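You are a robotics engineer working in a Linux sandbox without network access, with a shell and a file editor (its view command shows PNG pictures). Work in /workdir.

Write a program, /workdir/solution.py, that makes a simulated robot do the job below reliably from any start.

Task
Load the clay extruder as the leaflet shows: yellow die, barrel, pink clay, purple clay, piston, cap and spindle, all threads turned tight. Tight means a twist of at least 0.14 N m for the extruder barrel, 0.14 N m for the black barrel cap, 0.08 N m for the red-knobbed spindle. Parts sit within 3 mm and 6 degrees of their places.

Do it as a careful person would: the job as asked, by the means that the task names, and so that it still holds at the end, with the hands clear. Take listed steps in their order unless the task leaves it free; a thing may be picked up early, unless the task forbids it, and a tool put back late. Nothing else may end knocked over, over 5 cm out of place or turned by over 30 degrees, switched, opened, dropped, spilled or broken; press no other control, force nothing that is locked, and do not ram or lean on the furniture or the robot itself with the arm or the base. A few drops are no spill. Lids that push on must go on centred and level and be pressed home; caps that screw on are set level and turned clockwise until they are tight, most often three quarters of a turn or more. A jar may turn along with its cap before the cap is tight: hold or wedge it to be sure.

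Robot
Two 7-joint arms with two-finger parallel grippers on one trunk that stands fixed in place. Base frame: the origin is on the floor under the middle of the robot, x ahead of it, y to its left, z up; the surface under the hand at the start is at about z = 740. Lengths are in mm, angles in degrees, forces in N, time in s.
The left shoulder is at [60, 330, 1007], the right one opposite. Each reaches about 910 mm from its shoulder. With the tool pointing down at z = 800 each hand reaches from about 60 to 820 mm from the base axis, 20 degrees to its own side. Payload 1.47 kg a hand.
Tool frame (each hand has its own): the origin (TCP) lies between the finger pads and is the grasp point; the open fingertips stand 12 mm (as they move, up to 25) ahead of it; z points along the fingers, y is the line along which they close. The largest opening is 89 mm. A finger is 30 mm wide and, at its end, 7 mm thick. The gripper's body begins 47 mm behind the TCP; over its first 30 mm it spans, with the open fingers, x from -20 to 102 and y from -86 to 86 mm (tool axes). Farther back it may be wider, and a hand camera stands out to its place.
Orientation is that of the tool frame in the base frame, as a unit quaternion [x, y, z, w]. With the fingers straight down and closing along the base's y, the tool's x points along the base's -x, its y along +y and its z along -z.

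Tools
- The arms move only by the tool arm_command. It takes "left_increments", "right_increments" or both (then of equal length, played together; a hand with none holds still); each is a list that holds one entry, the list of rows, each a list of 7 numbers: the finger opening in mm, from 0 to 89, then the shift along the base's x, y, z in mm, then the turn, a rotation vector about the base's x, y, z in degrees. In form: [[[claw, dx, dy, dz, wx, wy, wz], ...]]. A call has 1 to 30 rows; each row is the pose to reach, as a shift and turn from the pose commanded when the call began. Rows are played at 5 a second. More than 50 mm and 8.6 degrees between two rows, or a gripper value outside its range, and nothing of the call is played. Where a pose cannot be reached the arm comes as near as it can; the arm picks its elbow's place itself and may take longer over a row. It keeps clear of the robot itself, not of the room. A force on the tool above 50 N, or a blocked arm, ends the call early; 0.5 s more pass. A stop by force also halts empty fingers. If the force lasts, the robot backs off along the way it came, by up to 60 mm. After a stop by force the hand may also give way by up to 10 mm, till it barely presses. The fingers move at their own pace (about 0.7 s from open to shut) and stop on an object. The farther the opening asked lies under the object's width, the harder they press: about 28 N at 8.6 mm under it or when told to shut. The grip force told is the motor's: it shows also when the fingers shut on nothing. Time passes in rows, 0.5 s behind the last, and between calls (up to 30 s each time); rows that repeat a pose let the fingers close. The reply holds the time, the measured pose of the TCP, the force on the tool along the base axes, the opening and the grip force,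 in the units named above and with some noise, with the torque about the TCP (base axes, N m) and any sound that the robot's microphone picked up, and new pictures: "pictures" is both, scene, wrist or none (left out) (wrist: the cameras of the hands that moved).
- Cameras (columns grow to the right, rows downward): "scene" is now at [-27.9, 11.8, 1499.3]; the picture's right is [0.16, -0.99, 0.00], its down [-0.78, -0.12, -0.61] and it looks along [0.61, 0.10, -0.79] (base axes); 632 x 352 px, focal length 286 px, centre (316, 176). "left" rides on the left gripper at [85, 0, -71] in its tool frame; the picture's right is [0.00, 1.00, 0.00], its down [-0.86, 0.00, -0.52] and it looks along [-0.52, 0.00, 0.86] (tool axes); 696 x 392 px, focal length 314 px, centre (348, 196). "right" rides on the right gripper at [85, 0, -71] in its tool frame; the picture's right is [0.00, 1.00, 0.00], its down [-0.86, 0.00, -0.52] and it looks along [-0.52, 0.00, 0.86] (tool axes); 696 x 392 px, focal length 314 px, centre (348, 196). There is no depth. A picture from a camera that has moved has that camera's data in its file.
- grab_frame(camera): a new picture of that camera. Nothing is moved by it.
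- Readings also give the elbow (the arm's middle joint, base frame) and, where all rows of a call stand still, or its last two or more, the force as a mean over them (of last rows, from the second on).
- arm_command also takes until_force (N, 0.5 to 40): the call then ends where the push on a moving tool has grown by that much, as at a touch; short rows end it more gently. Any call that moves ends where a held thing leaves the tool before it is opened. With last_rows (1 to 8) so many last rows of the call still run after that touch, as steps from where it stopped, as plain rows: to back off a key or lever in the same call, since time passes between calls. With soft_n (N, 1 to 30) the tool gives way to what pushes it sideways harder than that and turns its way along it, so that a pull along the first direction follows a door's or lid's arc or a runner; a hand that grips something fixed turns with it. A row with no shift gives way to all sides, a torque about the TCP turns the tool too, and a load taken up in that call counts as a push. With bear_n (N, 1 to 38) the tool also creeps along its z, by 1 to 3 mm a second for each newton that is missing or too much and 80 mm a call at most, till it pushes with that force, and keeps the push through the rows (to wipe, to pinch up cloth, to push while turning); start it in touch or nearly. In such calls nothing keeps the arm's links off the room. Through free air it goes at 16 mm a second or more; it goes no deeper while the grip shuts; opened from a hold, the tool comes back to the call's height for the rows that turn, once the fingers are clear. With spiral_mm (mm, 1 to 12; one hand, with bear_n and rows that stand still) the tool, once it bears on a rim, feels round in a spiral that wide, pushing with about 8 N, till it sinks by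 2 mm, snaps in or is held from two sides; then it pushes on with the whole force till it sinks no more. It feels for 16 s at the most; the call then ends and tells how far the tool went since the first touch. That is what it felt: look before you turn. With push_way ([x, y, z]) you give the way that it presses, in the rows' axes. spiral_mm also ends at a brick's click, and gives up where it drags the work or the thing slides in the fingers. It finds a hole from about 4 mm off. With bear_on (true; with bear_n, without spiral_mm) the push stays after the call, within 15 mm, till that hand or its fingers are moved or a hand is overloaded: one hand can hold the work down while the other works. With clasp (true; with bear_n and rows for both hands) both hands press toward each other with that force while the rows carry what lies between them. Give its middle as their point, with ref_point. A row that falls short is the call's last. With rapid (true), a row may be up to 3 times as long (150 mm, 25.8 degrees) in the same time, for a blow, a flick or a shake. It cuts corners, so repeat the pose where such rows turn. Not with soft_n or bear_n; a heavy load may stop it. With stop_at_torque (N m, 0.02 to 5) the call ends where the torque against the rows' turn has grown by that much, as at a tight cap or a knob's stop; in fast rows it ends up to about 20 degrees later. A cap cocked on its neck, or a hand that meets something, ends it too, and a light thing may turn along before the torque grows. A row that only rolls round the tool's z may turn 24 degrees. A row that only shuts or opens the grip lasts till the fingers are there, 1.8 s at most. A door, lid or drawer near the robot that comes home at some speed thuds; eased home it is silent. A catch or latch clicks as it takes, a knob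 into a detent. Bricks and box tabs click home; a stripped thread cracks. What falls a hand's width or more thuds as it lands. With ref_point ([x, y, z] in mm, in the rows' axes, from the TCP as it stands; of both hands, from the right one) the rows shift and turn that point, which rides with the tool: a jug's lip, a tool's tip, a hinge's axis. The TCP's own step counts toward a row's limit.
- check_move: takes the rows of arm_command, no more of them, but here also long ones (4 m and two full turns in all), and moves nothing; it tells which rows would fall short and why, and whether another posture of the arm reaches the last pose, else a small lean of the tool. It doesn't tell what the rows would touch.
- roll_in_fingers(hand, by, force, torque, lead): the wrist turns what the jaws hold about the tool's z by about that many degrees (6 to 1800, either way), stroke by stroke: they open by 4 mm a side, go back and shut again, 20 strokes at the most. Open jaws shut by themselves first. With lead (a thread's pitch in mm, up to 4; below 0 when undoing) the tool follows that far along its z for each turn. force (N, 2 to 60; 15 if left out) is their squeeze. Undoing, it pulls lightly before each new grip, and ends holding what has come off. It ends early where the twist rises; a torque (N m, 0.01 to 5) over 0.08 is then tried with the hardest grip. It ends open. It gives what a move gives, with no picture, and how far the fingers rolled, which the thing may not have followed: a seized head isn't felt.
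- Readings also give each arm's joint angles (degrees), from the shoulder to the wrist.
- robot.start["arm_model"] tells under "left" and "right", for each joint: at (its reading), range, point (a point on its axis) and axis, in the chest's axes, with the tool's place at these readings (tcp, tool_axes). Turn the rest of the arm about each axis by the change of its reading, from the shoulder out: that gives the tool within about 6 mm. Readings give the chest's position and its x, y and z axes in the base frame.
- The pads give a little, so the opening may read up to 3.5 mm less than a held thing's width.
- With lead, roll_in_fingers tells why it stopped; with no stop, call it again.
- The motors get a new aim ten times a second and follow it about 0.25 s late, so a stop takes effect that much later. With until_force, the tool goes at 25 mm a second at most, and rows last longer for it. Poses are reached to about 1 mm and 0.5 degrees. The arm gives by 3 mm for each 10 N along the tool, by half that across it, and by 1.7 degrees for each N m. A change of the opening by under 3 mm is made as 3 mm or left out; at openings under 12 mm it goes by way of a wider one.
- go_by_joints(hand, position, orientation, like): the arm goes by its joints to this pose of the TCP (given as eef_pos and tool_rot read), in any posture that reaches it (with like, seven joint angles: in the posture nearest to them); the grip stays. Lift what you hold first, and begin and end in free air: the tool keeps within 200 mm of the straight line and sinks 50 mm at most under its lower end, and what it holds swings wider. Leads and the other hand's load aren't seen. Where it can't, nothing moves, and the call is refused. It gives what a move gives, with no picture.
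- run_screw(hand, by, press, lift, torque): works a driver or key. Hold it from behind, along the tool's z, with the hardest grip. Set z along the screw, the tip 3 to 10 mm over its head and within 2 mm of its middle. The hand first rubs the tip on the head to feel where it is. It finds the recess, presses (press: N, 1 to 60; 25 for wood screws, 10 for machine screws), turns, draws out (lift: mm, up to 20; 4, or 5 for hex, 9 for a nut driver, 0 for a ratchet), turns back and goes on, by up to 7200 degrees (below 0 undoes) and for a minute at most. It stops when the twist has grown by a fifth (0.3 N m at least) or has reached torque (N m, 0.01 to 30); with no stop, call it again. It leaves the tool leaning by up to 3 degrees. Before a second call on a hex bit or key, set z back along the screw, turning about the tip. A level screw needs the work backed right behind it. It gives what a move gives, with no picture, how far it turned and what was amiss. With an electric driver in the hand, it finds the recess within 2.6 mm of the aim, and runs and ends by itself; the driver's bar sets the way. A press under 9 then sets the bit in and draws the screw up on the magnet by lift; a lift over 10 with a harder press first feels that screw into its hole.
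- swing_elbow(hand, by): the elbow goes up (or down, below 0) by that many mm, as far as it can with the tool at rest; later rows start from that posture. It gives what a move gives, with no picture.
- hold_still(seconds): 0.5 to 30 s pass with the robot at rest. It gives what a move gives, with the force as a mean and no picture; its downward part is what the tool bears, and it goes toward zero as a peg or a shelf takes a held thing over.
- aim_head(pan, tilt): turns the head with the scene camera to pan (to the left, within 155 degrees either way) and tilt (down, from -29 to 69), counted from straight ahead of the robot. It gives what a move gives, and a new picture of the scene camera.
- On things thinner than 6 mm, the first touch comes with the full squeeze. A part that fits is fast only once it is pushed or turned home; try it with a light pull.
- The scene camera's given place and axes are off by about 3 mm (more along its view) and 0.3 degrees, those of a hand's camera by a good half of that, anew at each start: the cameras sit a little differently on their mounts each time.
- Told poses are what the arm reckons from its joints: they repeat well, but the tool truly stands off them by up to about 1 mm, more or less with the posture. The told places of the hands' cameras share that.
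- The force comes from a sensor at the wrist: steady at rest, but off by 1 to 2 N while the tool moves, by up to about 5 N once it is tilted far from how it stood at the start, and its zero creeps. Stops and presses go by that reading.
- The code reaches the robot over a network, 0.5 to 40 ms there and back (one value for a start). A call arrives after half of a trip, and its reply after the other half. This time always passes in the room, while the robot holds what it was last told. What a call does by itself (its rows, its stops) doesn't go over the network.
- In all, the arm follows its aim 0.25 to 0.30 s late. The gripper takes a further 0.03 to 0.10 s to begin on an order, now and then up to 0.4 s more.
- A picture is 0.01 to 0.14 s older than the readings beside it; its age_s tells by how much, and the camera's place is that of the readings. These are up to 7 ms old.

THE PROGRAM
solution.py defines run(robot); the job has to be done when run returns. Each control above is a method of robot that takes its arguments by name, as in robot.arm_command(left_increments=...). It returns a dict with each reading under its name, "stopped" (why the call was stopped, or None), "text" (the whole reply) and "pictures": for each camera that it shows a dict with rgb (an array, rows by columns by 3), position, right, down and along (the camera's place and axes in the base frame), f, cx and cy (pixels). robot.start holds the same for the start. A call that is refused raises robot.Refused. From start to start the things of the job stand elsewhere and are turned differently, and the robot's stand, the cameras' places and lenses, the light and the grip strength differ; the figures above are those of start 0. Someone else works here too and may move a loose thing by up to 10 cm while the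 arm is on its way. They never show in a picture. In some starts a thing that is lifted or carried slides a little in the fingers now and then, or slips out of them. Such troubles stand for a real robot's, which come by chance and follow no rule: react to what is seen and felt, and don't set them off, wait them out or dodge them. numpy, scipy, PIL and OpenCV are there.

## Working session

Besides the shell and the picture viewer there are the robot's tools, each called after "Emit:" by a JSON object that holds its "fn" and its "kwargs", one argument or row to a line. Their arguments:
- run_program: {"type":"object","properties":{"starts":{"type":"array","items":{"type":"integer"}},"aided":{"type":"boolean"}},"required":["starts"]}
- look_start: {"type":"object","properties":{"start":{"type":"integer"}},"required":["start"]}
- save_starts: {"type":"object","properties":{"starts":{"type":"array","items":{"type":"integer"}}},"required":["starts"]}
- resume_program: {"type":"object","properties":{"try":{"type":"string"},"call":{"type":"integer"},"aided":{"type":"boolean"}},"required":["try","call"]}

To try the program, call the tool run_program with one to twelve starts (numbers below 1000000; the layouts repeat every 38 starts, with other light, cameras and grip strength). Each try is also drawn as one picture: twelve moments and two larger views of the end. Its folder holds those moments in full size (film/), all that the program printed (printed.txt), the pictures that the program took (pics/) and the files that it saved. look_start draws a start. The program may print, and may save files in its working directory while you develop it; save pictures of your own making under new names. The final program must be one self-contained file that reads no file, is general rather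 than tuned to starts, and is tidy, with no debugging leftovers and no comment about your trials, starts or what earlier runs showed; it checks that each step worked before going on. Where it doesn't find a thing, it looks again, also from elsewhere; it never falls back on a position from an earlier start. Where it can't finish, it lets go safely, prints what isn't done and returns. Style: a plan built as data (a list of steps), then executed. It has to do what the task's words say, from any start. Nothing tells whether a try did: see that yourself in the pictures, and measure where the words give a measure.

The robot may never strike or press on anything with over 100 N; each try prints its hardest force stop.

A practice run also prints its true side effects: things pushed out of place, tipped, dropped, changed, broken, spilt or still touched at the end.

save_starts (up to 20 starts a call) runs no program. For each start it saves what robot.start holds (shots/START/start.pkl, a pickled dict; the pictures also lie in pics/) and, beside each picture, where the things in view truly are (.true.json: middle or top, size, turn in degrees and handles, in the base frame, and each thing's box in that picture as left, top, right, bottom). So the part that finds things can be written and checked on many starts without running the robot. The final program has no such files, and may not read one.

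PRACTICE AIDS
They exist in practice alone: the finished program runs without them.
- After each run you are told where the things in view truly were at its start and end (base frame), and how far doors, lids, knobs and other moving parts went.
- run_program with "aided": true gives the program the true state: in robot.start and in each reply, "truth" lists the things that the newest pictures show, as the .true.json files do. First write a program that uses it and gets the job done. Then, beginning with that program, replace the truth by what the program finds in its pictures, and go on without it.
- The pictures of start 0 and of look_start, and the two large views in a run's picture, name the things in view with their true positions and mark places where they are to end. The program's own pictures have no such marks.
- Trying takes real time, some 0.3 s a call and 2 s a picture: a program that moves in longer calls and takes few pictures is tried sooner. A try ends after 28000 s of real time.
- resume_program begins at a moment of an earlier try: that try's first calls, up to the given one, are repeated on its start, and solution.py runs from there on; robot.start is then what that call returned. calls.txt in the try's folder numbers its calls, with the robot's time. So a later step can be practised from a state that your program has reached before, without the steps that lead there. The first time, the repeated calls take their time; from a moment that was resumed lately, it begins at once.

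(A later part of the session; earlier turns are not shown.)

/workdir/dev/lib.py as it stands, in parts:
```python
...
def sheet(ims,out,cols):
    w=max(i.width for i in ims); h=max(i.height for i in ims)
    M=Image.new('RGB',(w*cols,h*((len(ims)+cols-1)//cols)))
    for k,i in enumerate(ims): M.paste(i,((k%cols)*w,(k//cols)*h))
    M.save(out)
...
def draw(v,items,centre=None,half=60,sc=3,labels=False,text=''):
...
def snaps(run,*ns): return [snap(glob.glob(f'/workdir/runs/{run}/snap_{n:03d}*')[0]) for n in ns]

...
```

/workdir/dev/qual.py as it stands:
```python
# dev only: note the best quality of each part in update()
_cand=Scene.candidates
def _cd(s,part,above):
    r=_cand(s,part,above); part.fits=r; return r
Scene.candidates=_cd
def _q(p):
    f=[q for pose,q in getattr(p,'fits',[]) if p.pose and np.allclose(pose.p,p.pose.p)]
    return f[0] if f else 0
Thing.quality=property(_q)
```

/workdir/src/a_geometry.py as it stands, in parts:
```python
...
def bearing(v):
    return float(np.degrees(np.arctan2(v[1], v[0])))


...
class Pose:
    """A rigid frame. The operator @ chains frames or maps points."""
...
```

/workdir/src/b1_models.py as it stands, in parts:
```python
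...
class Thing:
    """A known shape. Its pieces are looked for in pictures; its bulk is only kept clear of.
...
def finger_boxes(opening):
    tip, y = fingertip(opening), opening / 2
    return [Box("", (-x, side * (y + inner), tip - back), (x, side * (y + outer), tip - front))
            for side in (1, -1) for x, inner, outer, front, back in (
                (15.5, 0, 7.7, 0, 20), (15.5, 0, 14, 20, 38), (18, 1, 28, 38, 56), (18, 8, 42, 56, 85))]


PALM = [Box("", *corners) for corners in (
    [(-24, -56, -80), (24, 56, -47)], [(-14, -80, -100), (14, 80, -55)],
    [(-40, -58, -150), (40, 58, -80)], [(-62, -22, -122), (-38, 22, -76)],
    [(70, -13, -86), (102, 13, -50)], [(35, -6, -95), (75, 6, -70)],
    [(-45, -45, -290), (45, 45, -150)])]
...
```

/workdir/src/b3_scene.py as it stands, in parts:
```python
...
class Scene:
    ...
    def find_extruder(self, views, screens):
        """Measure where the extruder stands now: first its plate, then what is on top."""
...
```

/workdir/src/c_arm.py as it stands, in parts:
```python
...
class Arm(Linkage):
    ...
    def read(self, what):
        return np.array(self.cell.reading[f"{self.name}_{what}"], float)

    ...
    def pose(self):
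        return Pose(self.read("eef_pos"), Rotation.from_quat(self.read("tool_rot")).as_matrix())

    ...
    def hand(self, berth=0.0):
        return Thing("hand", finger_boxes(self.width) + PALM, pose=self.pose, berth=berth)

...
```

View /workdir/runs/035_start180/film.png

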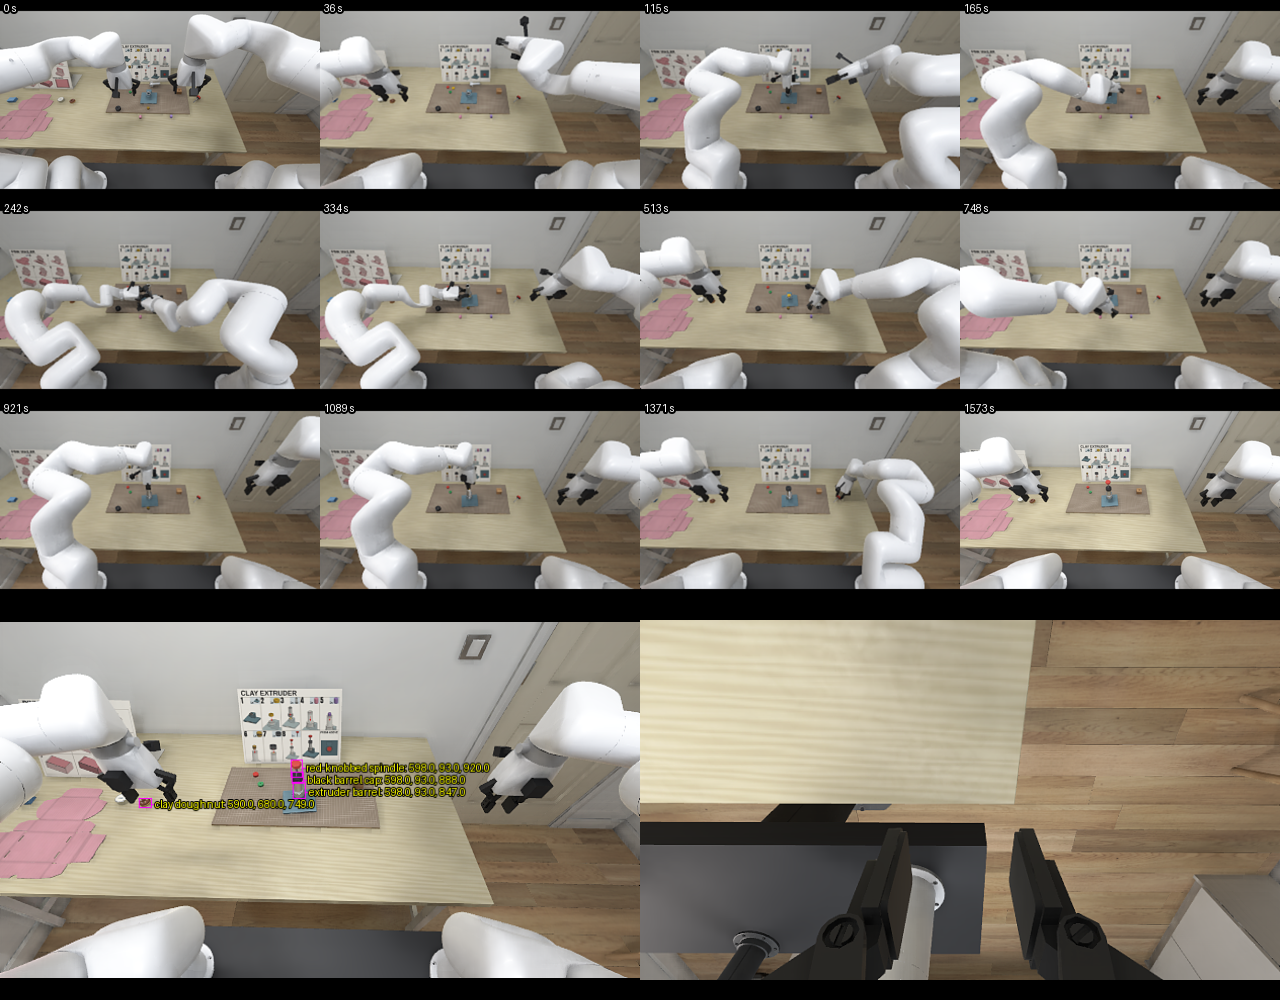

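```bash
cd /workdir && sed -n 1,400p runs/035_start180/log.txt | awk -F'[][ ]' '$2>=75 && $2<=125' | cut -c1-220; grep -n "stop\|CONTACT\|TEXT" runs/035_start180/log.txt | cut -c1-220 | head -30; sed -n 75,104p runs/035_start180/calls.txt | cut -c1-260; cat dev/lib.py
```

```text
[75 162s cpu32]    fits 0.96 0.96 0.90 0.85 0.88 0.87
[75 162s cpu32] inspect 0.9587183297591082 [624.2  99.9 819.9] t1.1 true ([624.0, 100.0, 819.0], 0) stand [624.8 100.  817. ]
[75 162s cpu32] ==== STEP 1 barrel
[81 170s cpu36] locate barrel [776.8  60.8 768.5] t96.8 q0.83 true ([777.0, 61.0, 768.0], 96) lost []
[81 170s cpu40] grasp True left c255 lean31 pit90 w43 o7 h[27.9  0.  18.6]
[85 184s cpu41]    stand-off q0.73 [-0.3 -0.2 -0. ]
[88 192s cpu41] picked barrel w 41.4 27.7 hold [28.3  0.  18.5] [57.3  0.1  0.1]
[90 194s cpu41]       stop travel go_by_joints stopped (left hand): the force on the tool passed its limit at 50 N (the readings are from
[102 218s cpu43]    fits 0.78 0.53 0.45 0.48 0.74 0.27 0.27
[102 218s cpu43] watch [624.7 100.3 877.1] t0.5 true ([625.0, 100.0, 876.0], 1) hold [29.1  0.1 18.3] [57.3  0.  -0.5] stand [598.3  93.2 817. ] ([604.0, 93.0, 783.0], 0)
[119 249s cpu45]    fits 0.72 0.69 0.47 0.57 0.67 0.24 0.25
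[119 249s cpu45] watch [598.1  93.3 875.9] t0.4 true ([598.0, 93.0, 875.0], 0) hold [29.2  0.  18. ] [57.3 -0.  -0.3] stand [598.8  96.8 817.1] ([604.0, 93.0, 783.0], 0)
[121 252s cpu45]       enter  [596.6 114.8 843.9] F [ 0.1 -0.9 -0.8] M [0.01, 0.01, -0.02] w 41.1 
[122 254s cpu45]       enter  [596.9 114.8 830.6] F [ 0.5 -0.3  0.4] M [-0.01, 0.02, -0.05] w 41.1 stopped in row 9 (left ha
[123 256s cpu45]       enter 3.2 [596.9 114.8 830.6] F [0.1 0.1 2.6] M [-0.08, 0.06, -0.05] w 41.1 
[123 256s cpu45] enter False [ 0.3 -0.3  6.7]
19:[90 194s cpu41]       stop travel go_by_joints stopped (left hand): the force on the tool passed its limit at 50 N (the readings are from
25:[122 254s cpu45]       enter  [596.9 114.8 830.6] F [ 0.5 -0.3  0.4] M [-0.01, 0.02, -0.05] w 41.1 stopped in row 9 (left ha
31:[141 289s cpu47]       enter  [597.4 113.9 830.8] F [ 0.  -0.4  0.3] M [-0.02, 0.02, 0.0] w 41.1 stopped in row 9 (left ha
37:[160 325s cpu49]       enter  [597.7 114.8 830.9] F [-0.1 -0.5  0.6] M [0.04, 0.02, 0.02] w 41.1 stopped in row 9 (left ha
43:[179 359s cpu51]       enter  [597.  114.8 830.8] F [ 0.1 -0.4  0.1] M [-0.05, 0.02, -0.01] w 41.1 stopped in row 9 (left ha
49:[198 396s cpu53]       enter  [597.6 113.9 830.7] F [-0.2 -0.3  0.4] M [-0.01, 0.02, 0.03] w 41.1 stopped in row 9 (left ha
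55:[217 432s cpu55]       enter  [597.3 116.8 830.9] F [-0.3 -0.4  0.3] M [-0.04, 0.02, 0.06] w 41.1 stopped in row 9 (left ha
61:[236 466s cpu57]       enter  [595.6 113.7 830.8] F [-0.1 -0.3  0.8] M [0.04, 0.02, 0.02] w 41.1 stopped in row 9 (left ha
74:[297 593s cpu67]       enter  [600.   75.2 854.1] F [ 0.6  0.6 -4.1] M [-0.1, -0.01, -0.02] w 28.5 stopped in row 11 (right 
81:[328 722s cpu69]    roll ['fingers rolled: 20.0', 'strokes: 2', 'stopped: the twist at the wrist rose to the torque asked for']
82:[328 722s cpu69]       stop tighten roll_in_fingers the twist at the wrist rose to the torque asked for
120:[463 1029s cpu117]       enter  [595.3  97.5 921.9] F [ 0.3 -0.3  0.7] M [-0.01, -0.01, -0.01] w 19.6 stopped in row 7 (left ha
122:[465 1032s cpu117]       enter  [595.6  97.7 921.1] F [ 0.1 -0.7  0.5] M [-0.03, -0.04, 0.0] w 19.6 stopped in row 3 (left ha
133:[491 1082s cpu118]       press  [598.1  93.  921.8] F [-0.6  0.5  1.3] M [-0.05, -0.06, -0.01] w 0.0 stopped in row 10 (left h
141:[503 1102s cpu118]       press  [593.6  95.  917.7] F [0.  0.4 0.9] M [-0.05, 0.01, -0.04] w 0.0 stopped in row 12 (left h
158:[547 1193s cpu128]       enter  [598.3  92.6 914. ] F [-0.7  0.4  0.9] M [-0.05, -0.06, -0.01] w 37.7 stopped in row 7 (left ha
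164:[572 1313s cpu130]    roll ['fingers rolled: 1.0', 'strokes: 2', 'stopped: the twist at the wrist rose to the torque asked for']
165:[572 1313s cpu130]       stop tighten roll_in_fingers the twist at the wrist rose to the torque asked for
179:[617 1402s cpu136]       enter  [588.   80.5 972.8] F [ 1.1 -0.1  0.4] M [0.15, 0.11, 0.15] w 33.7 stopped in row 5 (right h
192:[650 1547s cpu138]    roll ['fingers rolled: 151.0', 'strokes: 4', 'stopped: the twist at the wrist rose to the torque asked for']
193:[650 1547s cpu138]       stop tighten roll_in_fingers the twist at the wrist rose to the torque asked for
75 162.0 s arm_command
76 164.6 s go_by_joints
77 166.1 s go_by_joints
78 167.2 s arm_command
79 167.9 s arm_command
80 169.6 s arm_command
81 170.4 s arm_command
82 180.2 s arm_command
83 181.7 s go_by_joints
84 183.7 s arm_command
85 184.5 s arm_command
86 187.6 s arm_command
87 189.4 s arm_command
88 191.7 s arm_command
89 192.9 s arm_command
90 194.4 s go_by_joints
91 196.0 s go_by_joints
92 197.7 s go_by_joints
93 199.5 s arm_command
94 201.6 s go_by_joints
95 202.8 s go_by_joints
96 204.2 s go_by_joints
97 205.6 s go_by_joints
98 211.4 s arm_command
99 212.2 s arm_command
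100 214.6 s arm_command
101 216.1 s arm_command
102 217.8 s arm_command
103 220.2 s arm_command
104 221.6 s go_by_joints
import pickle,glob,json,time
from PIL import Image, ImageDraw
for f in sorted(glob.glob('/workdir/src/*.py')): exec(compile(open(f).read(),f,'exec'))
exec(open('/workdir/dev/qual.py').read())
CAMERA_MOUNT = Pose([85, 0, -71], turn(Y, -31.13) @ turn(Z, 90))
np.set_printoptions(precision=2, suppress=True, linewidth=200)
PAL=np.array([[120,110,100],[200,220,255],[0,100,200],[255,230,0],[255,130,200],[150,60,255],[255,0,0],[0,200,0],[200,110,30],[0,0,0],[255,255,255],[200,200,170],[40,60,40]],np.uint8)
def sheet(ims,out,cols):
    w=max(i.width for i in ims); h=max(i.height for i in ims)
    M=Image.new('RGB',(w*cols,h*((len(ims)+cols-1)//cols)))
    for k,i in enumerate(ims): M.paste(i,((k%cols)*w,(k//cols)*h))
    M.save(out)
def truth(st):
    return {t['name']:t for c in('left','right','scene') for t in json.load(open(f'/workdir/shots/{int(st)%38}/pics/000_{c}.true.json'))['things']}
def load_run(r):
    V={}; mount={}; cast={}
    for f in sorted(glob.glob(r+'/snap*'))[:4]:
        s=pickle.load(open(f,'rb')); h=s['hand']; tag=f.split('_')[-1][:-4]
        if h not in mount: mount[h]=Pose(*s['mount']) if s.get('cast') is not None else calibrate(s['pic'],CAMERA_MOUNT,88.8)
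        v=View(s['pic'],Pose(*s['pose']),mount[h],s['width'],cast.get(h)); cast[h]=v.cast; v.s=s
        V.setdefault(tag,[]).append(v)
    return V
def draw(v,items,centre=None,half=60,sc=3,labels=False,text=''):
    c=v.project(np.array(centre if centre is not None else items[0][1].p)).round().astype(int)
    im=Image.fromarray(PAL[v.labels] if labels else v.rgb.astype('uint8')).crop((c[0]-half,c[1]-half,c[0]+half,c[1]+half)).resize((int(2*half*sc),)*2,Image.BICUBIC)
    d=ImageDraw.Draw(im)
    for pieces,pose in items:
        for pts,n,_ in v.outline(pieces,pose):
            for u in (v.project(pts)-c+half+.5)*sc: d.rectangle([u[0]-.5,u[1]-.5,u[0]+.4,u[1]+.4],fill=(0,255,0))
    d.text((2,2),text,fill=(255,255,0))
    return im
class FakeCell:
    def __init__(s,st=0):
        s.reading=pickle.load(open(f'/workdir/shots/{st}/start.pkl','rb')); s.robot=s; s.start=s.reading
def snap(f):
    s=pickle.load(open(f,'rb')); v=View(s['pic'],Pose(*s['pose']),Pose(*s['mount']),s['width'],s['cast']); v.s=s
    S=Scene(); PP=lambda p: p and Pose(*p)
    S.stand.pose=PP(s['stand']); S.board.pose,S.leaflet.pose=map(PP,s['fixtures'])
    for st in PLAN:
        if st.part not in s['parts']: S.mount(S.parts[st.part],st.seat)
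    for n,p in s['parts'].items(): S.parts[n].pose=PP(p)
    v.S=S; v.T={t['name']:t for t in s['truth']}
    return v
def snaps(run,*ns): return [snap(glob.glob(f'/workdir/runs/{run}/snap_{n:03d}*')[0]) for n in ns]

@functools.cache
def new_mounts(run):
    """the mounts as the present calibration gives them"""
    out={}
    for h in('left','right'):
        ss=[]
        for f in sorted(glob.glob(f'/workdir/runs/{run}/snap_00*')):
            s=pickle.load(open(f,'rb'))
            if s['hand']==h and len(ss)<2: ss.append(s)
        rgb=np.max([np.array(Image.open(f'/workdir/runs/{run}/pics/000_{h}.png').convert('RGB'))]+[s['pic']['rgb'] for s in ss],0)
        p=ss[0]['pic']; told=Pose(*ss[0]['pose']).inv()@Pose(p['position'],Rotation.from_matrix(np.c_[p['right'],p['down'],p['along']]).as_matrix())
        out[h]=calibrate({**p,'rgb':rgb},told,ss[1]['width']); out[h+'old']=Pose(*ss[1]['mount'])
    return out
_snap=snap
def snap(f):
    v=_snap(f); v.camera=v.tool@new_mounts(f.split('/')[-2])[v.s['hand']]; return v
```

```bash
cd /workdir && ls runs/035_start180 | grep -c snap; ls runs/035_start180 | grep snap | sed -n 10,40p | tr '\n' ' '; cat > dev/g1.py <<'E'
exec(open('/workdir/dev/lib.py').read())
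import sys
run='035_start180'
ims=[]
for a in map(int,sys.argv[1:]):
    V=snaps(run,a,a+1); S=V[0].S
    o=V[0].s['other']; hand=Thing('hand',finger_boxes(o[2])+PALM,pose=Pose(o[0],o[1])); part=S.parts['barrel']; part.pose=hand.pose@Pose(*o[3])
    before=S.stand.pose
    S.find_extruder(V,[hand,part])
    print(a,before.p,bearing(before.x),'->',S.stand.pose.p,bearing(S.stand.pose.x),V[0].T['extruder stand'])
    ims+=[draw(v,[(S.stand.pieces,S.stand.pose)],centre=S.stand.pose.p-20*Z,half=130,sc=1.5) for v in V]
sheet(ims,'v/a.png',4)
E

```

```text
82
snap_009_inspect.pkl snap_010_inspect.pkl snap_011_locate.pkl snap_012_locate.pkl snap_013_pick.pkl snap_014_watch.pkl snap_015_watch.pkl snap_016_watch.pkl snap_017_watch.pkl snap_018_watch.pkl snap_019_watch.pkl snap_020_watch.pkl snap_021_watch.pkl snap_022_watch.pkl snap_023_watch.pkl snap_024_watch.pkl snap_025_watch.pkl snap_026_watch.pkl snap_027_watch.pkl snap_028_watch.pkl snap_029_watch.pkl snap_030_locate.pkl snap_031_locate.pkl snap_032_pick.pkl snap_033_watch.pkl snap_034_watch.pkl snap_035_watch.pkl snap_036_watch.pkl snap_037_inspect.pkl snap_038_inspect.pkl snap_039_inspect.pkl 
```

```bash
cd /workdir && python dev/g1.py 14 16 18 33 35 37
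```

```text
14 [624.81 100.04 816.99] 0.22396300050662768 -> [598.13  92.96 816.95] 6.492561555743752 {'name': 'extruder stand', 'centre': [604.0, 93.0, 783.0], 'size': [124.0, 112.0, 68.0], 'yaw': -83.0, 'tilt': 0, 'foot_top_z': [749.0, 817.0]}
16 [598.32  93.15 816.96] 6.425012444017573 -> [598.47  96.37 817.05] 6.536149081580318 {'name': 'extruder stand', 'centre': [604.0, 93.0, 783.0], 'size': [124.0, 112.0, 68.0], 'yaw': -83.0, 'tilt': 0, 'foot_top_z': [749.0, 817.0]}
18 [598.85  96.76 817.06] 6.4486183517007785 -> [599.09  95.89 817.05] 6.5350708415929475 {'name': 'extruder stand', 'centre': [604.0, 93.0, 783.0], 'size': [124.0, 112.0, 68.0], 'yaw': -83.0, 'tilt': 0, 'foot_top_z': [749.0, 817.0]}
33 [598.9   96.55 817.06] 6.292447257393631 -> [597.38  91.77 817.02] 6.258368858465988 {'name': 'extruder stand', 'centre': [604.0, 93.0, 783.0], 'size': [124.0, 112.0, 68.0], 'yaw': -83.0, 'tilt': 0, 'foot_top_z': [749.0, 817.0]}
35 [597.    90.94 817.02] 6.155766239688353 -> [598.23  93.4  816.97] 6.292626692795182 {'name': 'extruder stand', 'centre': [604.0, 93.0, 783.0], 'size': [124.0, 112.0, 68.0], 'yaw': -83.0, 'tilt': 0, 'foot_top_z': [749.0, 817.0]}Traceback (most recent call last):
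  File "/workdir/dev/g1.py", line 7, in <module>
    o=V[0].s['other']; hand=Thing('hand',finger_boxes(o[2])+PALM,pose=Pose(o[0],o[1])); part=S.parts['barrel']; part.pose=hand.pose@Pose(*o[3])
                                                                                                                                    ~~~~^^^^^^^
TypeError: __main__.Pose() argument after * must be an iterable, not NoneType
```

View /workdir/v/a.png

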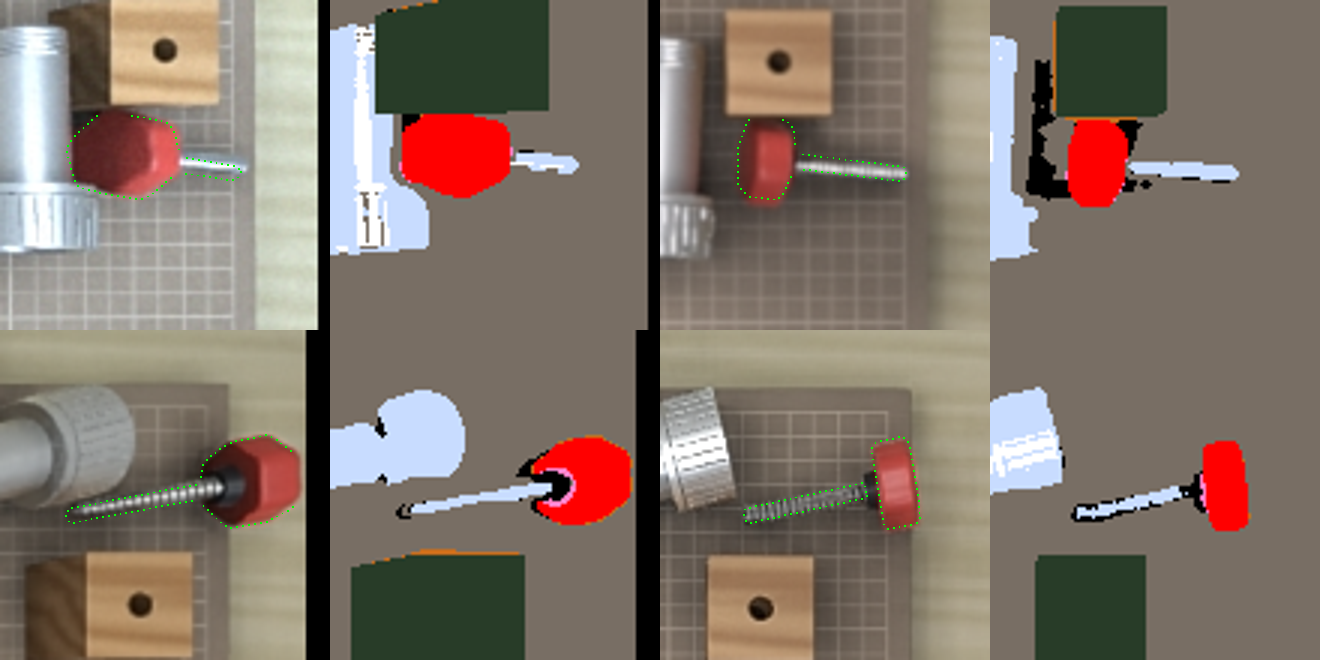

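```bash
cd /workdir && python dev/g1.py 14 16 18 33 >/dev/null
```

```text
(no output)
```

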